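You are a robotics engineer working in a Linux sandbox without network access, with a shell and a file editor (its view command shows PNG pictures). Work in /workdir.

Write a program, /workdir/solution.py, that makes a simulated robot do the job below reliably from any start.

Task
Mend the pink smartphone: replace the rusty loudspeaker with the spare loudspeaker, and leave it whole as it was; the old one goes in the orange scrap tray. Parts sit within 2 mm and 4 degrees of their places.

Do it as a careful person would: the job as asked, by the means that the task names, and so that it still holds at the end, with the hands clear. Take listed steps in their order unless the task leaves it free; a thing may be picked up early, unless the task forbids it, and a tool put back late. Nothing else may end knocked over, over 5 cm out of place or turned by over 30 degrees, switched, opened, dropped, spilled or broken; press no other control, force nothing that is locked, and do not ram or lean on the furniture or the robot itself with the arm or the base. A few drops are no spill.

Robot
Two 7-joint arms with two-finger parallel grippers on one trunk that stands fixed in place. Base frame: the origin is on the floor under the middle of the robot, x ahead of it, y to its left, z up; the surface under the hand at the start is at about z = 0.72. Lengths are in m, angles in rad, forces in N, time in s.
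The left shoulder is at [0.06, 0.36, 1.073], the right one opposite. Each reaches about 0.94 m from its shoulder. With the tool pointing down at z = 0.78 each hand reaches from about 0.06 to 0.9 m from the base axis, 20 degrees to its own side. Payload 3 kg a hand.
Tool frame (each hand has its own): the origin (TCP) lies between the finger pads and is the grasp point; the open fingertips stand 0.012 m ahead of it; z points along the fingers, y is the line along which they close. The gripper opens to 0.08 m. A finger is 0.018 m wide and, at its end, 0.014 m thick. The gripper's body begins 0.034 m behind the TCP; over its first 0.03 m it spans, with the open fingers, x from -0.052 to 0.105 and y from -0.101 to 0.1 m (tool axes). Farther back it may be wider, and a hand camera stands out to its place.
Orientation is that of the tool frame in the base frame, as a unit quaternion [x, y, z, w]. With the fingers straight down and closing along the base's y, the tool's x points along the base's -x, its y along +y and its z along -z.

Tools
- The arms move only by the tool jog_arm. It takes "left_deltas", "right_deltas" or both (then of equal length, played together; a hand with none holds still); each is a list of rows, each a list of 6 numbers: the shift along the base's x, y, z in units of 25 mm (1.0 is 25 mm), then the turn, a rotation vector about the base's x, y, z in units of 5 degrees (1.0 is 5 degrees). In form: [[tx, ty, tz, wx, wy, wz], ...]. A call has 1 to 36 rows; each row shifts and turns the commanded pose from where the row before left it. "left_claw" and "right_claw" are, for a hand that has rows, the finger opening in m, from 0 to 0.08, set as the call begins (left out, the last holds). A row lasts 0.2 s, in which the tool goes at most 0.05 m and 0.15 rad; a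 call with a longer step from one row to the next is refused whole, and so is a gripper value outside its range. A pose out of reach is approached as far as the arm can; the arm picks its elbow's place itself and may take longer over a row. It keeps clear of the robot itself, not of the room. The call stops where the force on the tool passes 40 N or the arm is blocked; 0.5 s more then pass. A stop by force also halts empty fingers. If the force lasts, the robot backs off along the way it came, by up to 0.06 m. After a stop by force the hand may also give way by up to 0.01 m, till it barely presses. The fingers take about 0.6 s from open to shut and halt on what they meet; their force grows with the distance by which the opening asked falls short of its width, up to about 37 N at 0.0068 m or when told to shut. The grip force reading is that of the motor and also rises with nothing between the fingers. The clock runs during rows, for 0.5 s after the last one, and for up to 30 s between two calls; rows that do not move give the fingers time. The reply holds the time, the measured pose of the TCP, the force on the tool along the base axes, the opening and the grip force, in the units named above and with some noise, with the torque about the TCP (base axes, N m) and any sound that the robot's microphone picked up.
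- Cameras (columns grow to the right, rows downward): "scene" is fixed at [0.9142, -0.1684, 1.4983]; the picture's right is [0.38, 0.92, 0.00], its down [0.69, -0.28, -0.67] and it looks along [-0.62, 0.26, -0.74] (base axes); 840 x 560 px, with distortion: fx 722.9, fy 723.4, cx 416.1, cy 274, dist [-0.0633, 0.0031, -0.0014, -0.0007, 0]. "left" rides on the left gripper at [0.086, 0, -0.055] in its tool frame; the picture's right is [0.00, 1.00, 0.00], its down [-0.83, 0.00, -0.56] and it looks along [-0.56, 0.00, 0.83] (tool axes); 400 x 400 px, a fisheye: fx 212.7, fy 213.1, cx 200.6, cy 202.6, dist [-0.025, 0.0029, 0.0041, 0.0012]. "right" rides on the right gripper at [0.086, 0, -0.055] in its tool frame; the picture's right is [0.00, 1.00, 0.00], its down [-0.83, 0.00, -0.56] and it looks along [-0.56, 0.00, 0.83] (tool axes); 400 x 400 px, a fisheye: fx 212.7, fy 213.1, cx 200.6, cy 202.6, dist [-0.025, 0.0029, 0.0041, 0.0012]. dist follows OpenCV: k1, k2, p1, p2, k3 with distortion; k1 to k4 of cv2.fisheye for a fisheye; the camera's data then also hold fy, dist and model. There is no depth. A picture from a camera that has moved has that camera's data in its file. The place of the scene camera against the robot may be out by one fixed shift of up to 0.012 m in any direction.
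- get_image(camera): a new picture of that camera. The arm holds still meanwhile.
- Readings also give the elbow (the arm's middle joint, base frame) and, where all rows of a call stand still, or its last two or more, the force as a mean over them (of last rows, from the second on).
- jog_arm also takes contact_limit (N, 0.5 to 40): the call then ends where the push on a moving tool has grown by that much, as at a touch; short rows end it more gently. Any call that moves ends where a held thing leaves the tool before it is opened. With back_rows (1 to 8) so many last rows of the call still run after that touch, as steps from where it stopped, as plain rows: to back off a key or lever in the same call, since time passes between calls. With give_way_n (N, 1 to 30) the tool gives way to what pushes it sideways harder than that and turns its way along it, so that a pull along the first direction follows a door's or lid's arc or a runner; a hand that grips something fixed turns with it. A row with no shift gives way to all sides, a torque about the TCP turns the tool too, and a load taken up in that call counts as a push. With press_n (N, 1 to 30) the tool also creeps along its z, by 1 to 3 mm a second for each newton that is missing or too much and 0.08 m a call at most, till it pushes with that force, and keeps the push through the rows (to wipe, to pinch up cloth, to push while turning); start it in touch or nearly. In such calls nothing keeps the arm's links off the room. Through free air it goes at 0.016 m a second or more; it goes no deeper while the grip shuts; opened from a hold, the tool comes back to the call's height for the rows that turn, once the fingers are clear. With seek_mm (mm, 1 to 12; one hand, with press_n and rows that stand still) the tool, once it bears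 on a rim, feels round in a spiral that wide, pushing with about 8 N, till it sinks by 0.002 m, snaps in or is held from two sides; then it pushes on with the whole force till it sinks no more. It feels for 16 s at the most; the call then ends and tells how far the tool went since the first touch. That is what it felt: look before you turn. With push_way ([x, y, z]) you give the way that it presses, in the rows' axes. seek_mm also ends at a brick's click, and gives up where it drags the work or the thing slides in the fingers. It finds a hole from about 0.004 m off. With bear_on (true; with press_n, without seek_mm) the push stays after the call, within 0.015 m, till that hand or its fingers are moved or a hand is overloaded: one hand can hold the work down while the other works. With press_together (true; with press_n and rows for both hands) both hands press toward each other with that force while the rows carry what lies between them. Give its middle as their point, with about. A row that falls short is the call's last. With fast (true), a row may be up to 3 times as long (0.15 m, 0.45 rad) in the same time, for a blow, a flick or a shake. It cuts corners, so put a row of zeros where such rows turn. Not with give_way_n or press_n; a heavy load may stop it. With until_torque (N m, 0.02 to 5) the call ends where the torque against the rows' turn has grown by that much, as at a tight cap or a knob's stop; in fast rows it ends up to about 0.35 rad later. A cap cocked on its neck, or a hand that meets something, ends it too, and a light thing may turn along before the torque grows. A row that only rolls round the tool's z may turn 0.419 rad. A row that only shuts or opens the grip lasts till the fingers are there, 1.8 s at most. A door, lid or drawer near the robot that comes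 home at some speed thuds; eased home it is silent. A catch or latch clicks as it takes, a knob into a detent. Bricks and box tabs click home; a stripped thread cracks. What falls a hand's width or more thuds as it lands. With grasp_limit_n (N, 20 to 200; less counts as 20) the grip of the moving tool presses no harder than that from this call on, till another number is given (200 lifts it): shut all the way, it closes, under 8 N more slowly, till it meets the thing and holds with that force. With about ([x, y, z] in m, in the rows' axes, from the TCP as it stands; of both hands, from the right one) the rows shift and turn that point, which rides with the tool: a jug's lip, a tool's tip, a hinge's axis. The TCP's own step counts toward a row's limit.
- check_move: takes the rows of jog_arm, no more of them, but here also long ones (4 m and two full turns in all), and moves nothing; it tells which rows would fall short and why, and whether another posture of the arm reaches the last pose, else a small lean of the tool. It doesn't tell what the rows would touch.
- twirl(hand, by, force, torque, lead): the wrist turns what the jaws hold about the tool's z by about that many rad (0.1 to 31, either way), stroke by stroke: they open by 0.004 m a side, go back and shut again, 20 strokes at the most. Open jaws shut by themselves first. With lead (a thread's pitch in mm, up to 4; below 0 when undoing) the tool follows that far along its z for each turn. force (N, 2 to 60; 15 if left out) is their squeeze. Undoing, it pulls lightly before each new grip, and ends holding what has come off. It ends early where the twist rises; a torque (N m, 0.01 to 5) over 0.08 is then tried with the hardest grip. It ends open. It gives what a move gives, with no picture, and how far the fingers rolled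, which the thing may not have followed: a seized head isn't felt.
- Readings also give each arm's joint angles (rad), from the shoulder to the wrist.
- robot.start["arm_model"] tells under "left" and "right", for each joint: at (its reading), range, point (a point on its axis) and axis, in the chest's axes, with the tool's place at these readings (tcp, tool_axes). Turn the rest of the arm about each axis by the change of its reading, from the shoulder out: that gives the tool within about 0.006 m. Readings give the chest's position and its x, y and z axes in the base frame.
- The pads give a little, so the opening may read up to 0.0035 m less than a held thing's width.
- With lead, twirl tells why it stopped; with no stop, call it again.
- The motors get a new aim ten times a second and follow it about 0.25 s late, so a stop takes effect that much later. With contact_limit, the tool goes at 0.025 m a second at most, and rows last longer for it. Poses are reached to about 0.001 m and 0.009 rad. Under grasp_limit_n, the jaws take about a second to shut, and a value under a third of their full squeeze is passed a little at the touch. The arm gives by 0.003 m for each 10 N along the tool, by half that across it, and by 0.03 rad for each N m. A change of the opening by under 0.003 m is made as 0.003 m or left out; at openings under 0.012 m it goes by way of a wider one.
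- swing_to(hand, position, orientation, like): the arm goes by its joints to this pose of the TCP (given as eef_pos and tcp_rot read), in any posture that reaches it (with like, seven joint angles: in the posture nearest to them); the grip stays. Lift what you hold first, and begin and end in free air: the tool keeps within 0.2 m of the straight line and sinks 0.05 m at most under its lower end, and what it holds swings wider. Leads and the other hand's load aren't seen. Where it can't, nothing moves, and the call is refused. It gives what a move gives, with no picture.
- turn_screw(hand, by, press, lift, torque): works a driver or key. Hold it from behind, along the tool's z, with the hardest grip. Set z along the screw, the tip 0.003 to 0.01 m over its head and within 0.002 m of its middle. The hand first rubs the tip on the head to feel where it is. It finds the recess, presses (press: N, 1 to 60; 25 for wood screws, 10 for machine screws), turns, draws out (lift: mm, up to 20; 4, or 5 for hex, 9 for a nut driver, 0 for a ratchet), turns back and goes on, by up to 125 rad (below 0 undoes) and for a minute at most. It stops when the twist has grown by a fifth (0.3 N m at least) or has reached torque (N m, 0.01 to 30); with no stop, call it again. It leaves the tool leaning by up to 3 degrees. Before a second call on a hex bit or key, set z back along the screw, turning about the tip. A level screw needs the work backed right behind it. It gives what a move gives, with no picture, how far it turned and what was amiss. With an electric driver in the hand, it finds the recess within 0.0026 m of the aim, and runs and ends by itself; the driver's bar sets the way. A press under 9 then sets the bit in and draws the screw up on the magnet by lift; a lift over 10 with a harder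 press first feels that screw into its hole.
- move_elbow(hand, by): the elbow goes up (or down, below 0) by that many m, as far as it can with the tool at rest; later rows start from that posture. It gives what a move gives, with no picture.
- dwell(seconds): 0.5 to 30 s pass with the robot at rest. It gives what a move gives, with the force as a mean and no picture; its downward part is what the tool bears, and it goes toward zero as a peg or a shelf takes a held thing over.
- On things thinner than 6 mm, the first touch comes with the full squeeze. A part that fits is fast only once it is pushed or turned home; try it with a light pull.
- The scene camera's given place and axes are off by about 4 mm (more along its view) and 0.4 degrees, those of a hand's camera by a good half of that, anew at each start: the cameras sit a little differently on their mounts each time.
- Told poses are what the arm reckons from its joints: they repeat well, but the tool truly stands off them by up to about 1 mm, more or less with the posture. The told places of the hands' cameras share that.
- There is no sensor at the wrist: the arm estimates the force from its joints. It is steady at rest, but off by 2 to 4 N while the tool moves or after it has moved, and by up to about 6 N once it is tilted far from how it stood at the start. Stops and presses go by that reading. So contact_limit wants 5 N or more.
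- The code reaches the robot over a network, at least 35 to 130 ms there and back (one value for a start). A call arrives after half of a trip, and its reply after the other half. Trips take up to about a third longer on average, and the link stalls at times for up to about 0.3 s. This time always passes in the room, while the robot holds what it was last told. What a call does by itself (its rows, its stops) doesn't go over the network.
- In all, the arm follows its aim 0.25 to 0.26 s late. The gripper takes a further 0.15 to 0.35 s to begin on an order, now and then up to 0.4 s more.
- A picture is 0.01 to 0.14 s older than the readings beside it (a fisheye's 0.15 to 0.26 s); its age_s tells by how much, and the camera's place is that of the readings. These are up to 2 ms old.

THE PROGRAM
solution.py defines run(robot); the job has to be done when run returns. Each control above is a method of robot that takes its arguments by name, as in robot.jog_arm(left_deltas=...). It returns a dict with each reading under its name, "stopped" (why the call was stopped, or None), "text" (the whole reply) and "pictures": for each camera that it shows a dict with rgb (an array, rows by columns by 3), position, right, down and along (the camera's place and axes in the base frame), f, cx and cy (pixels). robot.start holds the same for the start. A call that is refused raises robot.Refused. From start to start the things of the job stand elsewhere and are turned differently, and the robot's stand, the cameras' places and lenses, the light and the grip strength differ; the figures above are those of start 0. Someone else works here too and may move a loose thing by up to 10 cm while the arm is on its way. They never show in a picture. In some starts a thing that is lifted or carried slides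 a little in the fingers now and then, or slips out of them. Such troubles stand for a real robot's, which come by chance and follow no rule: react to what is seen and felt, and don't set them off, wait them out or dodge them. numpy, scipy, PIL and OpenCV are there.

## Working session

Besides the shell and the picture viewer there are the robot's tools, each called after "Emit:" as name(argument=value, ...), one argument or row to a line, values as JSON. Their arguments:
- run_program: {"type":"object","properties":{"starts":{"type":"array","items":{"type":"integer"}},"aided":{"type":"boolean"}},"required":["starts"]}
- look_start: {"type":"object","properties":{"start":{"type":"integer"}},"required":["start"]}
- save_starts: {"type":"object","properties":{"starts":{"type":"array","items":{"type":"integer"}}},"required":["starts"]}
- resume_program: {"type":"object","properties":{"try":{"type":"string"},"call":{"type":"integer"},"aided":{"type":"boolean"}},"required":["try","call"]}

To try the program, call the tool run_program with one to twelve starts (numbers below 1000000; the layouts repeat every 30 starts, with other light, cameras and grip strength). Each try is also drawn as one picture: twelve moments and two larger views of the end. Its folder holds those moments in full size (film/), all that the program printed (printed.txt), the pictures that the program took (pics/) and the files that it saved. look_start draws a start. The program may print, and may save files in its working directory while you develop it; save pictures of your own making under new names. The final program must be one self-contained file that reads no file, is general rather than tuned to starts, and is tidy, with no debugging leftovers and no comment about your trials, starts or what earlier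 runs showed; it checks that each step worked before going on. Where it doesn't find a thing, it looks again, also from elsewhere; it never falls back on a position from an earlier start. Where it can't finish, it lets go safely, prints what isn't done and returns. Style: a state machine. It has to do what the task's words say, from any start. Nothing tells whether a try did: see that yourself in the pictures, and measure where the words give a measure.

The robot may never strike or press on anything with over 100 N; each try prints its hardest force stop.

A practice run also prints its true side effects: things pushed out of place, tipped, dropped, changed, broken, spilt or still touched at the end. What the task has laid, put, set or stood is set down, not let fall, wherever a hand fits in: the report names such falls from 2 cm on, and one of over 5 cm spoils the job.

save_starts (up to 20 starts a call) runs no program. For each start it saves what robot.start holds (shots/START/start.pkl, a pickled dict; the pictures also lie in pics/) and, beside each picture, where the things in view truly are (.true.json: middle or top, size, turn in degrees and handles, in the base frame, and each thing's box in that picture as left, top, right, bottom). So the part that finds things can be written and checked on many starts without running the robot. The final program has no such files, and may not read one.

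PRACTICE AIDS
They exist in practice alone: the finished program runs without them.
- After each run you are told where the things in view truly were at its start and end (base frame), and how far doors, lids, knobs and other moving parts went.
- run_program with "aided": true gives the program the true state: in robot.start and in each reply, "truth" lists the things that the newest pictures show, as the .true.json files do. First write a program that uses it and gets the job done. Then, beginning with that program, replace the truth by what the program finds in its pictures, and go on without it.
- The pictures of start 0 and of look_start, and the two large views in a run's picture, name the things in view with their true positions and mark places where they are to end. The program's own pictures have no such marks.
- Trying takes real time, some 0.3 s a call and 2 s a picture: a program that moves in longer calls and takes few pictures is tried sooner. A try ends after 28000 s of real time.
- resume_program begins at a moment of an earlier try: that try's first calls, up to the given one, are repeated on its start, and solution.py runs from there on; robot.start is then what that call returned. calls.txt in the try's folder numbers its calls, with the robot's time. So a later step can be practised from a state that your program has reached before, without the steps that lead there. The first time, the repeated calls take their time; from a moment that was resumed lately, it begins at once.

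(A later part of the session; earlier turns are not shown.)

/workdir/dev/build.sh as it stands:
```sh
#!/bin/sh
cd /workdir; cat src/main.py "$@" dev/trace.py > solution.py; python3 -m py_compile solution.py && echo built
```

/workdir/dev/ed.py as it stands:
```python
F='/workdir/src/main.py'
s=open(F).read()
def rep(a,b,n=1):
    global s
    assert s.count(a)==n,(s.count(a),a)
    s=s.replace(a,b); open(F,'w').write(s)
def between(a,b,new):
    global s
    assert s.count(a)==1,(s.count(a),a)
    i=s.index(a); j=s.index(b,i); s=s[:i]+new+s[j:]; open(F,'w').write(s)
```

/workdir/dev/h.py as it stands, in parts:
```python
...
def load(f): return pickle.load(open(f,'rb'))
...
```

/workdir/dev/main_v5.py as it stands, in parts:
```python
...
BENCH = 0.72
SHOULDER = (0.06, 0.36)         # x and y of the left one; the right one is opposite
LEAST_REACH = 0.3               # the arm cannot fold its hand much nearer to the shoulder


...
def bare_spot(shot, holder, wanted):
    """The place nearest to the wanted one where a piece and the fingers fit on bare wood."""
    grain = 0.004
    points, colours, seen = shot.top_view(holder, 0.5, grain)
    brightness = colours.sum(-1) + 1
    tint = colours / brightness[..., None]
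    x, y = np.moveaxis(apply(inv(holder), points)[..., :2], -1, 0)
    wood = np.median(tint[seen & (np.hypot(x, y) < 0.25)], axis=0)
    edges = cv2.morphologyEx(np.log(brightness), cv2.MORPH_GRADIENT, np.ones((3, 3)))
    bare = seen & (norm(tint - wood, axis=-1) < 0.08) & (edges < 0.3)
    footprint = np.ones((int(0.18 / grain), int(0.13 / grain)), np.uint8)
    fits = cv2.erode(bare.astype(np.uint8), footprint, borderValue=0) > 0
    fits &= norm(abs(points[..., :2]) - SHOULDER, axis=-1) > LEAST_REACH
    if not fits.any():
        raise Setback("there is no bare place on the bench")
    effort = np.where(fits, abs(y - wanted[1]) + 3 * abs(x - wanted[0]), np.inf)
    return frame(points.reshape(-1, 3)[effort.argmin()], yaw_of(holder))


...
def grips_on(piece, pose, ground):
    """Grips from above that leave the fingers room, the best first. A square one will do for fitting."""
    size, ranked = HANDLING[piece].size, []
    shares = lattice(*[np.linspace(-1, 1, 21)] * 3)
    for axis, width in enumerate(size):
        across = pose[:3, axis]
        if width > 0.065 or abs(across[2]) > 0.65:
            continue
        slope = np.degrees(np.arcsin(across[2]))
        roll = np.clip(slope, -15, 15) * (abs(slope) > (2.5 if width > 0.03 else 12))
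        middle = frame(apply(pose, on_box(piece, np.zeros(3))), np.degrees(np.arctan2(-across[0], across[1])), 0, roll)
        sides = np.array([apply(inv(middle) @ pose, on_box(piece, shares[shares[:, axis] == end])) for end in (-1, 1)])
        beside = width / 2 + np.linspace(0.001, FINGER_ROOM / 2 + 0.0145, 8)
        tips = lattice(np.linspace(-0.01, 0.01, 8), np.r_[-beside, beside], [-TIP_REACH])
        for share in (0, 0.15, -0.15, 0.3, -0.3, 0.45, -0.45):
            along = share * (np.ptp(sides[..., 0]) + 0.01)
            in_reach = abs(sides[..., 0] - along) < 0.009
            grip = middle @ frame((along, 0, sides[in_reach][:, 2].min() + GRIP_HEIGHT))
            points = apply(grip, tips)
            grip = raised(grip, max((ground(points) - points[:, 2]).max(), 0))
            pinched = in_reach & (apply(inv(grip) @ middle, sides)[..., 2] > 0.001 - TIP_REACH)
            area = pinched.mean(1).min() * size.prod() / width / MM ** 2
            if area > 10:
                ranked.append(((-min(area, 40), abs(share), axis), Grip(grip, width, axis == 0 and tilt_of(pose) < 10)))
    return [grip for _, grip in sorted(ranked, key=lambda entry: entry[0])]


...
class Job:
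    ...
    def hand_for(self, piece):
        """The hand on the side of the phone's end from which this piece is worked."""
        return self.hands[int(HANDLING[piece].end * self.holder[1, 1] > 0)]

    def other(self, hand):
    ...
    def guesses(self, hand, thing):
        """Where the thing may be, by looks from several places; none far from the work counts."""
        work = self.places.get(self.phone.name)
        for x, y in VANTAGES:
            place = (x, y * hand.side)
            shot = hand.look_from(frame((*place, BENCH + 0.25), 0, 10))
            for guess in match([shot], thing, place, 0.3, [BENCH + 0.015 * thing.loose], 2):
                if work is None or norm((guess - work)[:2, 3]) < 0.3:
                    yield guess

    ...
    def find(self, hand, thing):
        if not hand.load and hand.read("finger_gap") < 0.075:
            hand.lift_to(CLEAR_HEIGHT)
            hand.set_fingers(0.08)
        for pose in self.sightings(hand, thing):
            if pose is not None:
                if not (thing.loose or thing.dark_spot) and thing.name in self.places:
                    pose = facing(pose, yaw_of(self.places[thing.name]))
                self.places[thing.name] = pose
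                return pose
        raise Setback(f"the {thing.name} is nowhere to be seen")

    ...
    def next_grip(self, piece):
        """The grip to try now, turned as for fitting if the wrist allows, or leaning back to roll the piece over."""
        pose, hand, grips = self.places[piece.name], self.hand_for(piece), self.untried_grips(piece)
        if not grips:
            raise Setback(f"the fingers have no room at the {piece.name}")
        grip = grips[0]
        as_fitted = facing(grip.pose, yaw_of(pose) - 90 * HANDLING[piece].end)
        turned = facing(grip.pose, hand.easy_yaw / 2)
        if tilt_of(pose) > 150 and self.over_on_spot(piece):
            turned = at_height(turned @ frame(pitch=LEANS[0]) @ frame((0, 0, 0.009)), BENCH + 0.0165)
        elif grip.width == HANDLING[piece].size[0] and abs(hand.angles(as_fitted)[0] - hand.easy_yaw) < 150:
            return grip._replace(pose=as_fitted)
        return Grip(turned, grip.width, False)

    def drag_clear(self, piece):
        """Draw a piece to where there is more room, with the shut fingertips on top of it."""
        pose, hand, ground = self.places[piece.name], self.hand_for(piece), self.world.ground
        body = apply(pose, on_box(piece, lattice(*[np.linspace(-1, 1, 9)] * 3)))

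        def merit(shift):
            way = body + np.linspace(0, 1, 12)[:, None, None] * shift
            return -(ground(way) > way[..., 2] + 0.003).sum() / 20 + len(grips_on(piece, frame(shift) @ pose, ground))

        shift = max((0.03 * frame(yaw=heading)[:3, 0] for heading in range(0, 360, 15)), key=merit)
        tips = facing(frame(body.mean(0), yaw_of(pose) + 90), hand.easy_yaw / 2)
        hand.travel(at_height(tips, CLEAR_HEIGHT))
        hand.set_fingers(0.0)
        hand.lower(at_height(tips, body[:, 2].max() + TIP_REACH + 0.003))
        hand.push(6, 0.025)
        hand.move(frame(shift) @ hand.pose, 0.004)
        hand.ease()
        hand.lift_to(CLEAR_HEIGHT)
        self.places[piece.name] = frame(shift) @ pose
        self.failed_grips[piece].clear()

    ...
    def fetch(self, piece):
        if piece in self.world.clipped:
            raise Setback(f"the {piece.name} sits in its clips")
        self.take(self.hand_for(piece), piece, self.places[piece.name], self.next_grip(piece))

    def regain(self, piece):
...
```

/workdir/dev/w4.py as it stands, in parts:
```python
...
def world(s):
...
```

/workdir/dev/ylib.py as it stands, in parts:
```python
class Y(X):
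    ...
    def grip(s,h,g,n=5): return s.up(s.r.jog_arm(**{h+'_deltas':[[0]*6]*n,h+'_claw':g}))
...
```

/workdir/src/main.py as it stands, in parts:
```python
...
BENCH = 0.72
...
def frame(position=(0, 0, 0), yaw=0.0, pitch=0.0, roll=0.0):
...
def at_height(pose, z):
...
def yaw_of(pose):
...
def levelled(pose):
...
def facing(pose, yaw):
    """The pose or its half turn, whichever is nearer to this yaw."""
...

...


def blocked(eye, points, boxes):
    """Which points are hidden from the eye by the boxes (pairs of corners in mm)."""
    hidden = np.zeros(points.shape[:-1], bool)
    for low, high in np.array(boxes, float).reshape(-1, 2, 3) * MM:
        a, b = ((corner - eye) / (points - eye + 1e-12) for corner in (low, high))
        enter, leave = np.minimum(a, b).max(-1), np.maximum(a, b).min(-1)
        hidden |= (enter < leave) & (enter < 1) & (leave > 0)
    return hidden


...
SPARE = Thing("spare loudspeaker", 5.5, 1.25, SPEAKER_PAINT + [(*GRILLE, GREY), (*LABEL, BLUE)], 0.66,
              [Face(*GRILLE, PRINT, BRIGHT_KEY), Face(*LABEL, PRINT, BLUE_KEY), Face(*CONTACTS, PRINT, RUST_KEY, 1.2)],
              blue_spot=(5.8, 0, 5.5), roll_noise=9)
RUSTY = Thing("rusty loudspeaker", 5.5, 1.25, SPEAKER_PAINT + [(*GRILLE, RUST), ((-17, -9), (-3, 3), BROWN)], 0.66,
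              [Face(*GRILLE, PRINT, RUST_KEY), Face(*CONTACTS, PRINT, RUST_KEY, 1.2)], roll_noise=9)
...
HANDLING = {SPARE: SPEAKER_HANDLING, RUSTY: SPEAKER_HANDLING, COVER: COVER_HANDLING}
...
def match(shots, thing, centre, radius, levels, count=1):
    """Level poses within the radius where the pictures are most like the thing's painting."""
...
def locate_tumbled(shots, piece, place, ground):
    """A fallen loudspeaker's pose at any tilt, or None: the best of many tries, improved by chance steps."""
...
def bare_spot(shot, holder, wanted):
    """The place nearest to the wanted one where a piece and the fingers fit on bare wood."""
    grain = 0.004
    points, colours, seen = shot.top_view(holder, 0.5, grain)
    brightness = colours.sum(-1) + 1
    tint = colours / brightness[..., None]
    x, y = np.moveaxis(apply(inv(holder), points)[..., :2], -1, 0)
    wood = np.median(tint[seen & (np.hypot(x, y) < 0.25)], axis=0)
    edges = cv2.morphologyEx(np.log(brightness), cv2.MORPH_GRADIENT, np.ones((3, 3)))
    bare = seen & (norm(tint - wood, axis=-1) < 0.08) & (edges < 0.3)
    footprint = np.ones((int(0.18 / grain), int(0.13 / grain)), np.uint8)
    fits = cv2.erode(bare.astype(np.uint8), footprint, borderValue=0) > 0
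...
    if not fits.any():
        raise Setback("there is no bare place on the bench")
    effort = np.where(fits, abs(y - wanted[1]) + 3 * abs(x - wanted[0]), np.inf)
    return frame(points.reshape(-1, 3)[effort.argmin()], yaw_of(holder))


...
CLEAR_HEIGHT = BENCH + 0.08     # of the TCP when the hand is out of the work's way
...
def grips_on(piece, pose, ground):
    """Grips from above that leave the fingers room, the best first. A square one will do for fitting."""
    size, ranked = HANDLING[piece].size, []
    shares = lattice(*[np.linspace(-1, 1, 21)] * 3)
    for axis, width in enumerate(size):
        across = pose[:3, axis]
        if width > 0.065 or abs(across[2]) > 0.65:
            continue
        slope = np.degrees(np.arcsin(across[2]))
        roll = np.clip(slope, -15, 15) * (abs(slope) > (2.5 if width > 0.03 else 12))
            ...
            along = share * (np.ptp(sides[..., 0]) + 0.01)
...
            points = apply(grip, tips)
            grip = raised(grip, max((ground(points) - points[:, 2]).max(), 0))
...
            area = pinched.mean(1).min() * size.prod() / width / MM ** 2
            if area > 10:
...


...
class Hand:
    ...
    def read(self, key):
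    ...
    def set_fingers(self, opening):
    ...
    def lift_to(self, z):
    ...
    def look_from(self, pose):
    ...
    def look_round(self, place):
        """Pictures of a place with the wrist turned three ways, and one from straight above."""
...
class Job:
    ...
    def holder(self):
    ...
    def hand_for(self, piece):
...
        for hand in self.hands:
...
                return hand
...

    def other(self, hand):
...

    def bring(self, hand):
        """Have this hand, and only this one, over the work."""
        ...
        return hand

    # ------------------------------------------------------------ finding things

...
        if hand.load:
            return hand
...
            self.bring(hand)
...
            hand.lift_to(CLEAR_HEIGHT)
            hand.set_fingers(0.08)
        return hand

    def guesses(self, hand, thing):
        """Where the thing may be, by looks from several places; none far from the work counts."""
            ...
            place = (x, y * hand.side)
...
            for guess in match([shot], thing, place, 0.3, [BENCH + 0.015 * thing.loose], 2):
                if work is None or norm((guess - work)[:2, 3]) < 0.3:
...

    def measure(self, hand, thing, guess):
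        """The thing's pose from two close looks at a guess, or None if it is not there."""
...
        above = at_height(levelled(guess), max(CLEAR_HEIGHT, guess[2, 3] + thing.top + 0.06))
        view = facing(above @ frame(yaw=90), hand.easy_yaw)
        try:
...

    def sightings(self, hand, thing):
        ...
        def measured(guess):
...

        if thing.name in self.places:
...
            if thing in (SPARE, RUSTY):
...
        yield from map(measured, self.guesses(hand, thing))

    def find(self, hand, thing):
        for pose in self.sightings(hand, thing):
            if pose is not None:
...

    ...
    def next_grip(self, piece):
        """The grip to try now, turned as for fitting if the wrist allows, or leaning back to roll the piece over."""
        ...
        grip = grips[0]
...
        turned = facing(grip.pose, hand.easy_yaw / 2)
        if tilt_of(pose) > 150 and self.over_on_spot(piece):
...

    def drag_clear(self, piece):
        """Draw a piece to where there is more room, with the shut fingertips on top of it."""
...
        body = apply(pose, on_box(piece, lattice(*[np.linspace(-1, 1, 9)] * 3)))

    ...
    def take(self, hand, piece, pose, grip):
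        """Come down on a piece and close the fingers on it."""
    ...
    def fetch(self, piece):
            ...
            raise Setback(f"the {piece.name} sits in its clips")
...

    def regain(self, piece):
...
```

```bash
cd /workdir && cmp src/main.py solution.py && cmp src/main.py dev/main_v5.py && cd dev && python3 - <<'E'
from ed import *
rep('''    fits &= norm(abs(points[..., :2]) - SHOULDER, axis=-1) > LEAST_REACH
''','''    fits &= in_reach(points, 1) & in_reach(points, -1)
''',1)
rep('''SHOULDER = (0.06, 0.36)         # x and y of the left one; the right one is opposite
LEAST_REACH = 0.3               # the arm cannot fold its hand much nearer to the shoulder
''','',1)
rep('''def blocked(eye, points, boxes):
''','''def in_reach(points, side):
    """Which points lie far enough from the left (1) or right (-1) shoulder for that arm to fold to them."""
    return norm(np.asarray(points)[..., :2] - (0.06, 0.36 * side), axis=-1) > 0.3


def blocked(eye, points, boxes):
''',1)
rep("            in_reach = abs(sides[..., 0] - along) < 0.009\n","            at_pads = abs(sides[..., 0] - along) < 0.009\n",1)
rep("sides[in_reach][:, 2]","sides[at_pads][:, 2]",1)
rep("pinched = in_reach & ","pinched = at_pads & ",1)
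rep('''        """The hand on the side of the phone's end from which this piece is worked."""
        return self.hands[int(HANDLING[piece].end * self.holder[1, 1] > 0)]
''','''        """The hand that holds a piece; else the one at its end of the phone, if that can reach it."""
        for hand in self.hands:
            if hand.load and hand.load.piece is piece:
                return hand
        hand = self.hands[int(HANDLING[piece].end * self.holder[1, 1] > 0)]
        place = self.places.get(piece.name, self.holder)[:2, 3]
        return hand if in_reach(place, hand.side) else self.other(hand)
''',1)
rep('''    # ------------------------------------------------------------ finding things

''','''    # ------------------------------------------------------------ finding things

    def looker(self, hand, place):
        """This hand, or the other if the place is out of its reach, with the fingers out of the view."""
        if hand.load:
            return hand
        if not in_reach(place, hand.side):
            hand = self.bring(self.other(hand))
        elif hand.parked:
            self.bring(hand)
        if hand.read("finger_gap") < 0.075:
            hand.lift_to(CLEAR_HEIGHT)
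            hand.set_fingers(0.08)
        return hand

''',1)
rep('''            shot = hand.look_from(frame((*place, BENCH + 0.25), 0, 10))
''','''            shot = self.looker(hand, place).look_from(frame((*place, BENCH + 0.25), 0, 10))
''',1)
rep('''        above = at_height(levelled(guess), max(CLEAR_HEIGHT, guess[2, 3] + thing.top + 0.06))
''','''        hand = self.looker(hand, guess[:2, 3])
        above = at_height(levelled(guess), max(CLEAR_HEIGHT, guess[2, 3] + thing.top + 0.06))
''',1)
rep('''            last = self.places[thing.name]
            yield measured(last)
            shot = hand.look_from(frame((*last[:2, 3], BENCH + 0.15), 0, 10))
            yield from map(measured, match([shot], thing, last[:2, 3], 0.17, [BENCH + 0.015 * thing.loose], 2))
            if thing in (SPARE, RUSTY):
                yield locate_tumbled(hand.look_round(last[:2, 3]), thing, last[:2, 3], self.world.ground)
''','''            last = self.places[thing.name][:2, 3]
            yield measured(self.places[thing.name])
            shot = self.looker(hand, last).look_from(frame((*last, BENCH + 0.15), 0, 10))
            yield from map(measured, match([shot], thing, last, 0.17, [BENCH + 0.015 * thing.loose], 2))
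            if thing in (SPARE, RUSTY):
                yield locate_tumbled(self.looker(hand, last).look_round(last), thing, last, self.world.ground)
''',1)
rep('''        if not hand.load and hand.read("finger_gap") < 0.075:
            hand.lift_to(CLEAR_HEIGHT)
            hand.set_fingers(0.08)
        for pose in self.sightings''','''        for pose in self.sightings''',1)
rep('''        as_fitted = facing(grip.pose, yaw_of(pose) - 90 * HANDLING[piece].end)
''','''        as_fitted = facing(grip.pose, yaw_of(pose) + hand.easy_yaw - yaw_of(self.holder))
''',1)
rep('''        pose, hand, ground = self.places[piece.name], self.hand_for(piece), self.world.ground
''','''        pose, hand, ground = self.places[piece.name], self.bring(self.hand_for(piece)), self.world.ground
''',1)
rep('''        self.take(self.hand_for(piece), piece, self.places[piece.name], self.next_grip(piece))
''','''        self.take(self.bring(self.hand_for(piece)), piece, self.places[piece.name], self.next_grip(piece))
''',1)
E
cd .. && grep -n "def park" -A8 src/main.py && awk 'length>120{print FNR}' src/main.py; dev/build.sh
```

```text
690:    def park(self):
691-        if not self.parked:
692-            try:
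693-                self.travel(frame((0.45, 0.5 * self.side, SWING_HEIGHT), self.easy_yaw))
694-            except Setback:
695-                self.swing(0.45, 0.5 * self.side)
696-            self.parked, self.poised = True, False
697-
698-    def look(self):
built
```

Emit:
run_program(
  starts=[22,24,26],
  aided=true,
)

```text
start 22: the program ran to its end; ended at 711 s after 486 calls; force stops 0; side effects: none; picture: runs/034_start22/film.png
truly, at the start (base frame, m): spare loudspeaker middle [0.294, -0.225, 0.731], turned -68.0 degrees; pink back cover middle [0.4, -0.08, 0.758], turned -90.0 degrees; orange scrap tray top [0.37, 0.1, 0.724], turned -90.0 degrees; alcohol pump dish middle [0.7, -0.015, 0.805], slid to -0.0 (shut 0.0, open 0.004); black circuit board middle [0.55, 0.135, 0.721], turned 82.0 degrees; charge key middle [0.516, -0.275, 0.742], slid to -0.0 (shut 0.0, open 0.002); wipes box middle [0.748, 0.145, 0.761], turned 133.0 degrees; repair ticket middle [0.412, -0.345, 0.748], turned -90.0 degrees; gold glass back middle [0.555, 0.0, 0.728], turned -180.0 degrees; gold phone middle [0.555, 0.0, 0.723], turned -180.0 degrees; alcohol dispenser middle [0.7, -0.015, 0.759], turned -90.0 degrees; battery charger plug middle [0.56, -0.458, 0.805], turned -180.0 degrees; battery charger middle [0.555, -0.23, 0.732], turned -90.0 degrees; black port tester middle [0.748, 0.145, 0.736], turned 136.0 degrees; stickers box middle [0.777, 0.108, 0.754], turned 135.0 degrees; screen cleaner spray trigger middle [0.841, -0.025, 0.9], turned to -0.0 degrees (shut 0.0, open 20.0)
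truly, at the end (base frame, m): spare loudspeaker middle [0.297, -0.228, 0.731], turned -72.0 degrees; pink back cover middle [0.399, 0.257, 0.724], turned -89.0 degrees; rusty loudspeaker middle [0.37, 0.101, 0.727], turned -90.0 degrees; orange scrap tray top [0.37, 0.1, 0.724], turned -90.0 degrees; battery charger plug middle [0.56, -0.458, 0.805], turned -180.0 degrees; microfibre cloth middle [0.546, 0.573, 0.723], its own corners [[0.614, 0.506, 0.723], [0.61, 0.636, 0.725], [0.481, 0.637, 0.723], [0.485, 0.508, 0.723]], 100% lying open; repair ticket middle [0.412, -0.345, 0.748], turned -90.0 degrees; teal phone middle [0.565, 0.41, 0.724], turned 86.0 degrees; battery charger cord middle [0.572, -0.386, 0.732]; red phone middle [0.565, 0.3, 0.724], turned 98.0 degrees; battery charger middle [0.555, -0.23, 0.732], turned -90.0 degrees; white back cover middle [0.735, 0.485, 0.722], turned 94.0 degrees; phone hot plate plug middle [0.79, -0.458, 0.805], turned -180.0 degrees; hot plate power key middle [0.705, -0.283, 0.753], slid to -0.0 (shut 0.0, open 0.002); loudspeaker rest middle [0.294, -0.226, 0.724], turned -67.0 degrees; steel screw dish middle [0.735, 0.345, 0.728], turned 90.0 degrees
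truly, parts that move: alcohol pump dish slides from 0 (shut) to 4 (open) mm: -0 at the start, -0 to -0 on the way, -0 at the end; charge key slides from 0 (shut) to 2 (open) mm: -0 at the start, -0 to -0 on the way, -0 at the end; screen cleaner spray trigger turns from 0 (shut) to 20 (open) degrees: -0 at the start, -0 to -0 on the way, -0 at the end; new phone battery pull tab turns from -9 (shut) to 180 (open) degrees: -9 at the start, -9 to -9 on the way, -9 at the end; heat dial turns from 0 (shut) to 270 (open) degrees: 0 at the start, 0 to 0 on the way, 0 at the end; flat phone battery lead turns from -10 (shut) to 170 (open) degrees: -0.1 at the start, -0.1 to -0.1 on the way, -0.1 at the end; hot plate power key slides from 0 (shut) to 2 (open) mm: -0 at the start, -0 to -0 on the way, -0 at the end
line up the spare: the phone is no longer where it was
line up the spare: the phone is no longer where it was
line up the spare: the phone is no longer where it was
Not done: fit the spare, close the mended phone

start 24: the program ran to its end; ended at 641 s after 490 calls; force stops 0; side effects: none; picture: runs/034_start24/film.png
truly, at the start (base frame, m): spare loudspeaker middle [0.287, -0.265, 0.731], turned -85.0 degrees; pink back cover middle [0.4, -0.08, 0.758], turned -90.0 degrees; orange scrap tray top [0.37, 0.1, 0.724], turned -90.0 degrees; alcohol pump dish middle [0.7, -0.015, 0.805], slid to -0.0 (shut 0.0, open 0.004); screen cleaner spray trigger middle [0.841, -0.025, 0.9], turned to -0.0 degrees (shut 0.0, open 20.0); alcohol dispenser middle [0.7, -0.015, 0.759], turned -90.0 degrees; repair ticket middle [0.412, -0.345, 0.748], turned -90.0 degrees; screen cleaner spray middle [0.81, -0.025, 0.832], turned -180.0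 degrees; battery charger plug middle [0.56, -0.458, 0.805], turned -180.0 degrees; gold glass back middle [0.555, 0.0, 0.728], turned -180.0 degrees; wipes box middle [0.748, 0.145, 0.761], turned 133.0 degrees; gold phone middle [0.555, 0.0, 0.723], turned -180.0 degrees; stickers box middle [0.777, 0.108, 0.754], turned 135.0 degrees; charge key middle [0.516, -0.275, 0.742], slid to -0.0 (shut 0.0, open 0.002); black circuit board middle [0.55, 0.135, 0.721], turned 82.0 degrees; black port tester middle [0.748, 0.145, 0.736], turned 136.0 degrees
truly, at the end (base frame, m): spare loudspeaker middle [0.339, -0.21, 0.723], turned -91.0 degrees; pink back cover middle [0.4, 0.24, 0.724], turned -90.0 degrees; rusty loudspeaker middle [0.37, 0.099, 0.727], turned -89.0 degrees; orange scrap tray top [0.37, 0.1, 0.724], turned -90.0 degrees; battery charger plug middle [0.56, -0.458, 0.805], turned -180.0 degrees; repair ticket middle [0.412, -0.345, 0.748], turned -90.0 degrees; teal phone middle [0.565, 0.41, 0.724], turned 86.0 degrees; battery charger cord middle [0.572, -0.386, 0.732]; red phone middle [0.565, 0.3, 0.724], turned 98.0 degrees; battery charger middle [0.555, -0.23, 0.732], turned -90.0 degrees; loudspeaker rest middle [0.287, -0.266, 0.724], turned -84.0 degrees; phone hot plate plug middle [0.79, -0.458, 0.805], turned -180.0 degrees; hot plate power key middle [0.705, -0.283, 0.753], slid to -0.0 (shut 0.0, open 0.002); steel screw dish middle [0.735, 0.345, 0.728], turned 90.0 degrees; heat dial middle [0.698, -0.225, 0.75], turned to 0.0 degrees (shut 0.0, open 270.0); phone hot plate cord middle [0.792, -0.389, 0.732]
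truly, parts that move: alcohol pump dish slides from 0 (shut) to 4 (open) mm: -0 at the start, -0 to -0 on the way, -0 at the end; screen cleaner spray trigger turns from 0 (shut) to 20 (open) degrees: -0 at the start, -0 to -0 on the way, -0 at the end; charge key slides from 0 (shut) to 2 (open) mm: -0 at the start, -0 to -0 on the way, -0 at the end; new phone battery pull tab turns from -9 (shut) to 180 (open) degrees: -9 at the start, -9 to -9 on the way, -9 at the end; hot plate power key slides from 0 (shut) to 2 (open) mm: -0 at the start, -0 to -0 on the way, -0 at the end; heat dial turns from 0 (shut) to 270 (open) degrees: 0 at the start, 0 to 0 on the way, 0 at the end; flat phone battery lead turns from -10 (shut) to 170 (open) degrees: -0.1 at the start, -0.1 to -0.1 on the way, -0.1 at the end
pick up the spare: the right hand did not get to its place
looking for the spare loudspeaker: the right hand did not get to its place
press the spare: the right hand did not get to its place
Not done: fit the spare, close the mended phone

start 26: the program ran to its end; ended at 702 s after 463 calls; force stops 0; side effects: none; picture: runs/034_start26/film.png
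truly, at the start (base frame, m): spare loudspeaker middle [0.329, -0.281, 0.731], turned -110.0 degrees; pink back cover middle [0.4, -0.08, 0.758], turned -90.0 degrees; orange scrap tray top [0.37, 0.1, 0.724], turned -90.0 degrees; battery charger plug middle [0.56, -0.458, 0.805], turned -180.0 degrees; repair ticket middle [0.412, -0.345, 0.748], turned -90.0 degrees; charge key middle [0.516, -0.275, 0.742], slid to -0.0 (shut 0.0, open 0.002); battery charger middle [0.555, -0.23, 0.732], turned -90.0 degrees; battery charger cord middle [0.572, -0.386, 0.732]; loudspeaker rest middle [0.329, -0.281, 0.724], turned -110.0 degrees; alcohol pump dish middle [0.7, -0.015, 0.805], slid to -0.0 (shut 0.0, open 0.004); black circuit board middle [0.55, 0.135, 0.721], turned 82.0 degrees; gold glass back middle [0.555, 0.0, 0.728], turned -180.0 degrees; gold phone middle [0.555, 0.0, 0.723], turned -180.0 degrees; phone holder middle [0.4, -0.08, 0.74], turned -90.0 degrees; heat dial middle [0.698, -0.225, 0.75], turned to 0.0 degrees (shut 0.0, open 270.0); orange scrap tray middle [0.37, 0.1, 0.732], turned -90.0 degrees
truly, at the end (base frame, m): spare loudspeaker middle [0.335, -0.289, 0.731], turned -113.0 degrees; pink back cover middle [0.4, 0.241, 0.724], turned -90.0 degrees; rusty loudspeaker middle [0.371, 0.101, 0.727], turned -90.0 degrees; orange scrap tray top [0.37, 0.1, 0.724], turned -90.0 degrees; battery charger plug middle [0.56, -0.458, 0.805], turned -180.0 degrees; microfibre cloth middle [0.546, 0.573, 0.723], its own corners [[0.614, 0.506, 0.723], [0.61, 0.636, 0.725], [0.481, 0.637, 0.723], [0.485, 0.508, 0.723]], 100% lying open; repair ticket middle [0.412, -0.345, 0.748], turned -90.0 degrees; teal phone middle [0.565, 0.41, 0.724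], turned 86.0 degrees; battery charger cord middle [0.572, -0.386, 0.732]; charge key middle [0.516, -0.275, 0.742], slid to -0.0 (shut 0.0, open 0.002); red phone middle [0.565, 0.3, 0.724], turned 98.0 degrees; loudspeaker rest middle [0.33, -0.281, 0.724], turned -109.0 degrees; battery charger middle [0.555, -0.23, 0.732], turned -90.0 degrees; white back cover middle [0.735, 0.485, 0.722], turned 94.0 degrees; phone hot plate plug middle [0.79, -0.458, 0.805], turned -180.0 degrees; hot plate power key middle [0.705, -0.283, 0.753], slid to -0.0 (shut 0.0, open 0.002)
truly, parts that move: charge key slides from 0 (shut) to 2 (open) mm: -0 at the start, -0 to -0 on the way, -0 at the end; alcohol pump dish slides from 0 (shut) to 4 (open) mm: -0 at the start, -0 to -0 on the way, -0 at the end; heat dial turns from 0 (shut) to 270 (open) degrees: 0 at the start, 0 to 0 on the way, 0 at the end; flat phone battery lead turns from -10 (shut) to 170 (open) degrees: -0.1 at the start, -0.1 to -0.1 on the way, -0.1 at the end; new phone battery pull tab turns from -9 (shut) to 180 (open) degrees: -9 at the start, -9 to -9 on the way, -9 at the end; hot plate power key slides from 0 (shut) to 2 (open) mm: -0 at the start, -0 to -0 on the way, -0 at the end
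line up the spare: the phone is no longer where it was
line up the spare: the phone is no longer where it was
line up the spare: the phone is no longer where it was
Not done: fit the spare, close the mended phone
```

```bash
cd /workdir; ls runs | tail -20; wc -l src/main.py; diff dev/main_v5.py src/main.py
```

```text
031_start127
031_start130
031_start133
031_start136
031_start139
032_start1
032_start15
033_start20
033_start21
033_start22
033_start23
033_start24
033_start25
033_start26
033_start27
033_start28
033_start29
034_start22
034_start24
034_start26
1218 src/main.py
23,24d22
< SHOULDER = (0.06, 0.36)         # x and y of the left one; the right one is opposite
< LEAST_REACH = 0.3               # the arm cannot fold its hand much nearer to the shoulder
95a94,98
> def in_reach(points, side):
>     """Which points lie far enough from the left (1) or right (-1) shoulder for that arm to fold to them."""
>     return norm(np.asarray(points)[..., :2] - (0.06, 0.36 * side), axis=-1) > 0.3
> 
> 
462c465
<     fits &= norm(abs(points[..., :2]) - SHOULDER, axis=-1) > LEAST_REACH
---
>     fits &= in_reach(points, 1) & in_reach(points, -1)
502,503c505,506
<             in_reach = abs(sides[..., 0] - along) < 0.009
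<             grip = middle @ frame((along, 0, sides[in_reach][:, 2].min() + GRIP_HEIGHT))
---
>             at_pads = abs(sides[..., 0] - along) < 0.009
>             grip = middle @ frame((along, 0, sides[at_pads][:, 2].min() + GRIP_HEIGHT))
506c509
<             pinched = in_reach & (apply(inv(grip) @ middle, sides)[..., 2] > 0.001 - TIP_REACH)
---
>             pinched = at_pads & (apply(inv(grip) @ middle, sides)[..., 2] > 0.001 - TIP_REACH)
824,825c827,833
<         """The hand on the side of the phone's end from which this piece is worked."""
<         return self.hands[int(HANDLING[piece].end * self.holder[1, 1] > 0)]
---
>         """The hand that holds a piece; else the one at its end of the phone, if that can reach it."""
>         for hand in self.hands:
>             if hand.load and hand.load.piece is piece:
>                 return hand
>         hand = self.hands[int(HANDLING[piece].end * self.holder[1, 1] > 0)]
>         place = self.places.get(piece.name, self.holder)[:2, 3]
>         return hand if in_reach(place, hand.side) else self.other(hand)
838a847,859
>     def looker(self, hand, place):
>         """This hand, or the other if the place is out of its reach, with the fingers out of the view."""
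>         if hand.load:
>             return hand
>         if not in_reach(place, hand.side):
>             hand = self.bring(self.other(hand))
>         elif hand.parked:
>             self.bring(hand)
>         if hand.read("finger_gap") < 0.075:
>             hand.lift_to(CLEAR_HEIGHT)
>             hand.set_fingers(0.08)
>         return hand
> 
844c865
<             shot = hand.look_from(frame((*place, BENCH + 0.25), 0, 10))
---
>             shot = self.looker(hand, place).look_from(frame((*place, BENCH + 0.25), 0, 10))
850a872
>         hand = self.looker(hand, guess[:2, 3])
869,872c891,894
<             last = self.places[thing.name]
<             yield measured(last)
<             shot = hand.look_from(frame((*last[:2, 3], BENCH + 0.15), 0, 10))
<             yield from map(measured, match([shot], thing, last[:2, 3], 0.17, [BENCH + 0.015 * thing.loose], 2))
---
>             last = self.places[thing.name][:2, 3]
>             yield measured(self.places[thing.name])
>             shot = self.looker(hand, last).look_from(frame((*last, BENCH + 0.15), 0, 10))
>             yield from map(measured, match([shot], thing, last, 0.17, [BENCH + 0.015 * thing.loose], 2))
874c896
<                 yield locate_tumbled(hand.look_round(last[:2, 3]), thing, last[:2, 3], self.world.ground)
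---
>                 yield locate_tumbled(self.looker(hand, last).look_round(last), thing, last, self.world.ground)
878,880d899
<         if not hand.load and hand.read("finger_gap") < 0.075:
<             hand.lift_to(CLEAR_HEIGHT)
<             hand.set_fingers(0.08)
914c933
<         as_fitted = facing(grip.pose, yaw_of(pose) - 90 * HANDLING[piece].end)
---
>         as_fitted = facing(grip.pose, yaw_of(pose) + hand.easy_yaw - yaw_of(self.holder))
924c943
<         pose, hand, ground = self.places[piece.name], self.hand_for(piece), self.world.ground
---
>         pose, hand, ground = self.places[piece.name], self.bring(self.hand_for(piece)), self.world.ground
1079c1098
<         self.take(self.hand_for(piece), piece, self.places[piece.name], self.next_grip(piece))
---
>         self.take(self.bring(self.hand_for(piece)), piece, self.places[piece.name], self.next_grip(piece))
```

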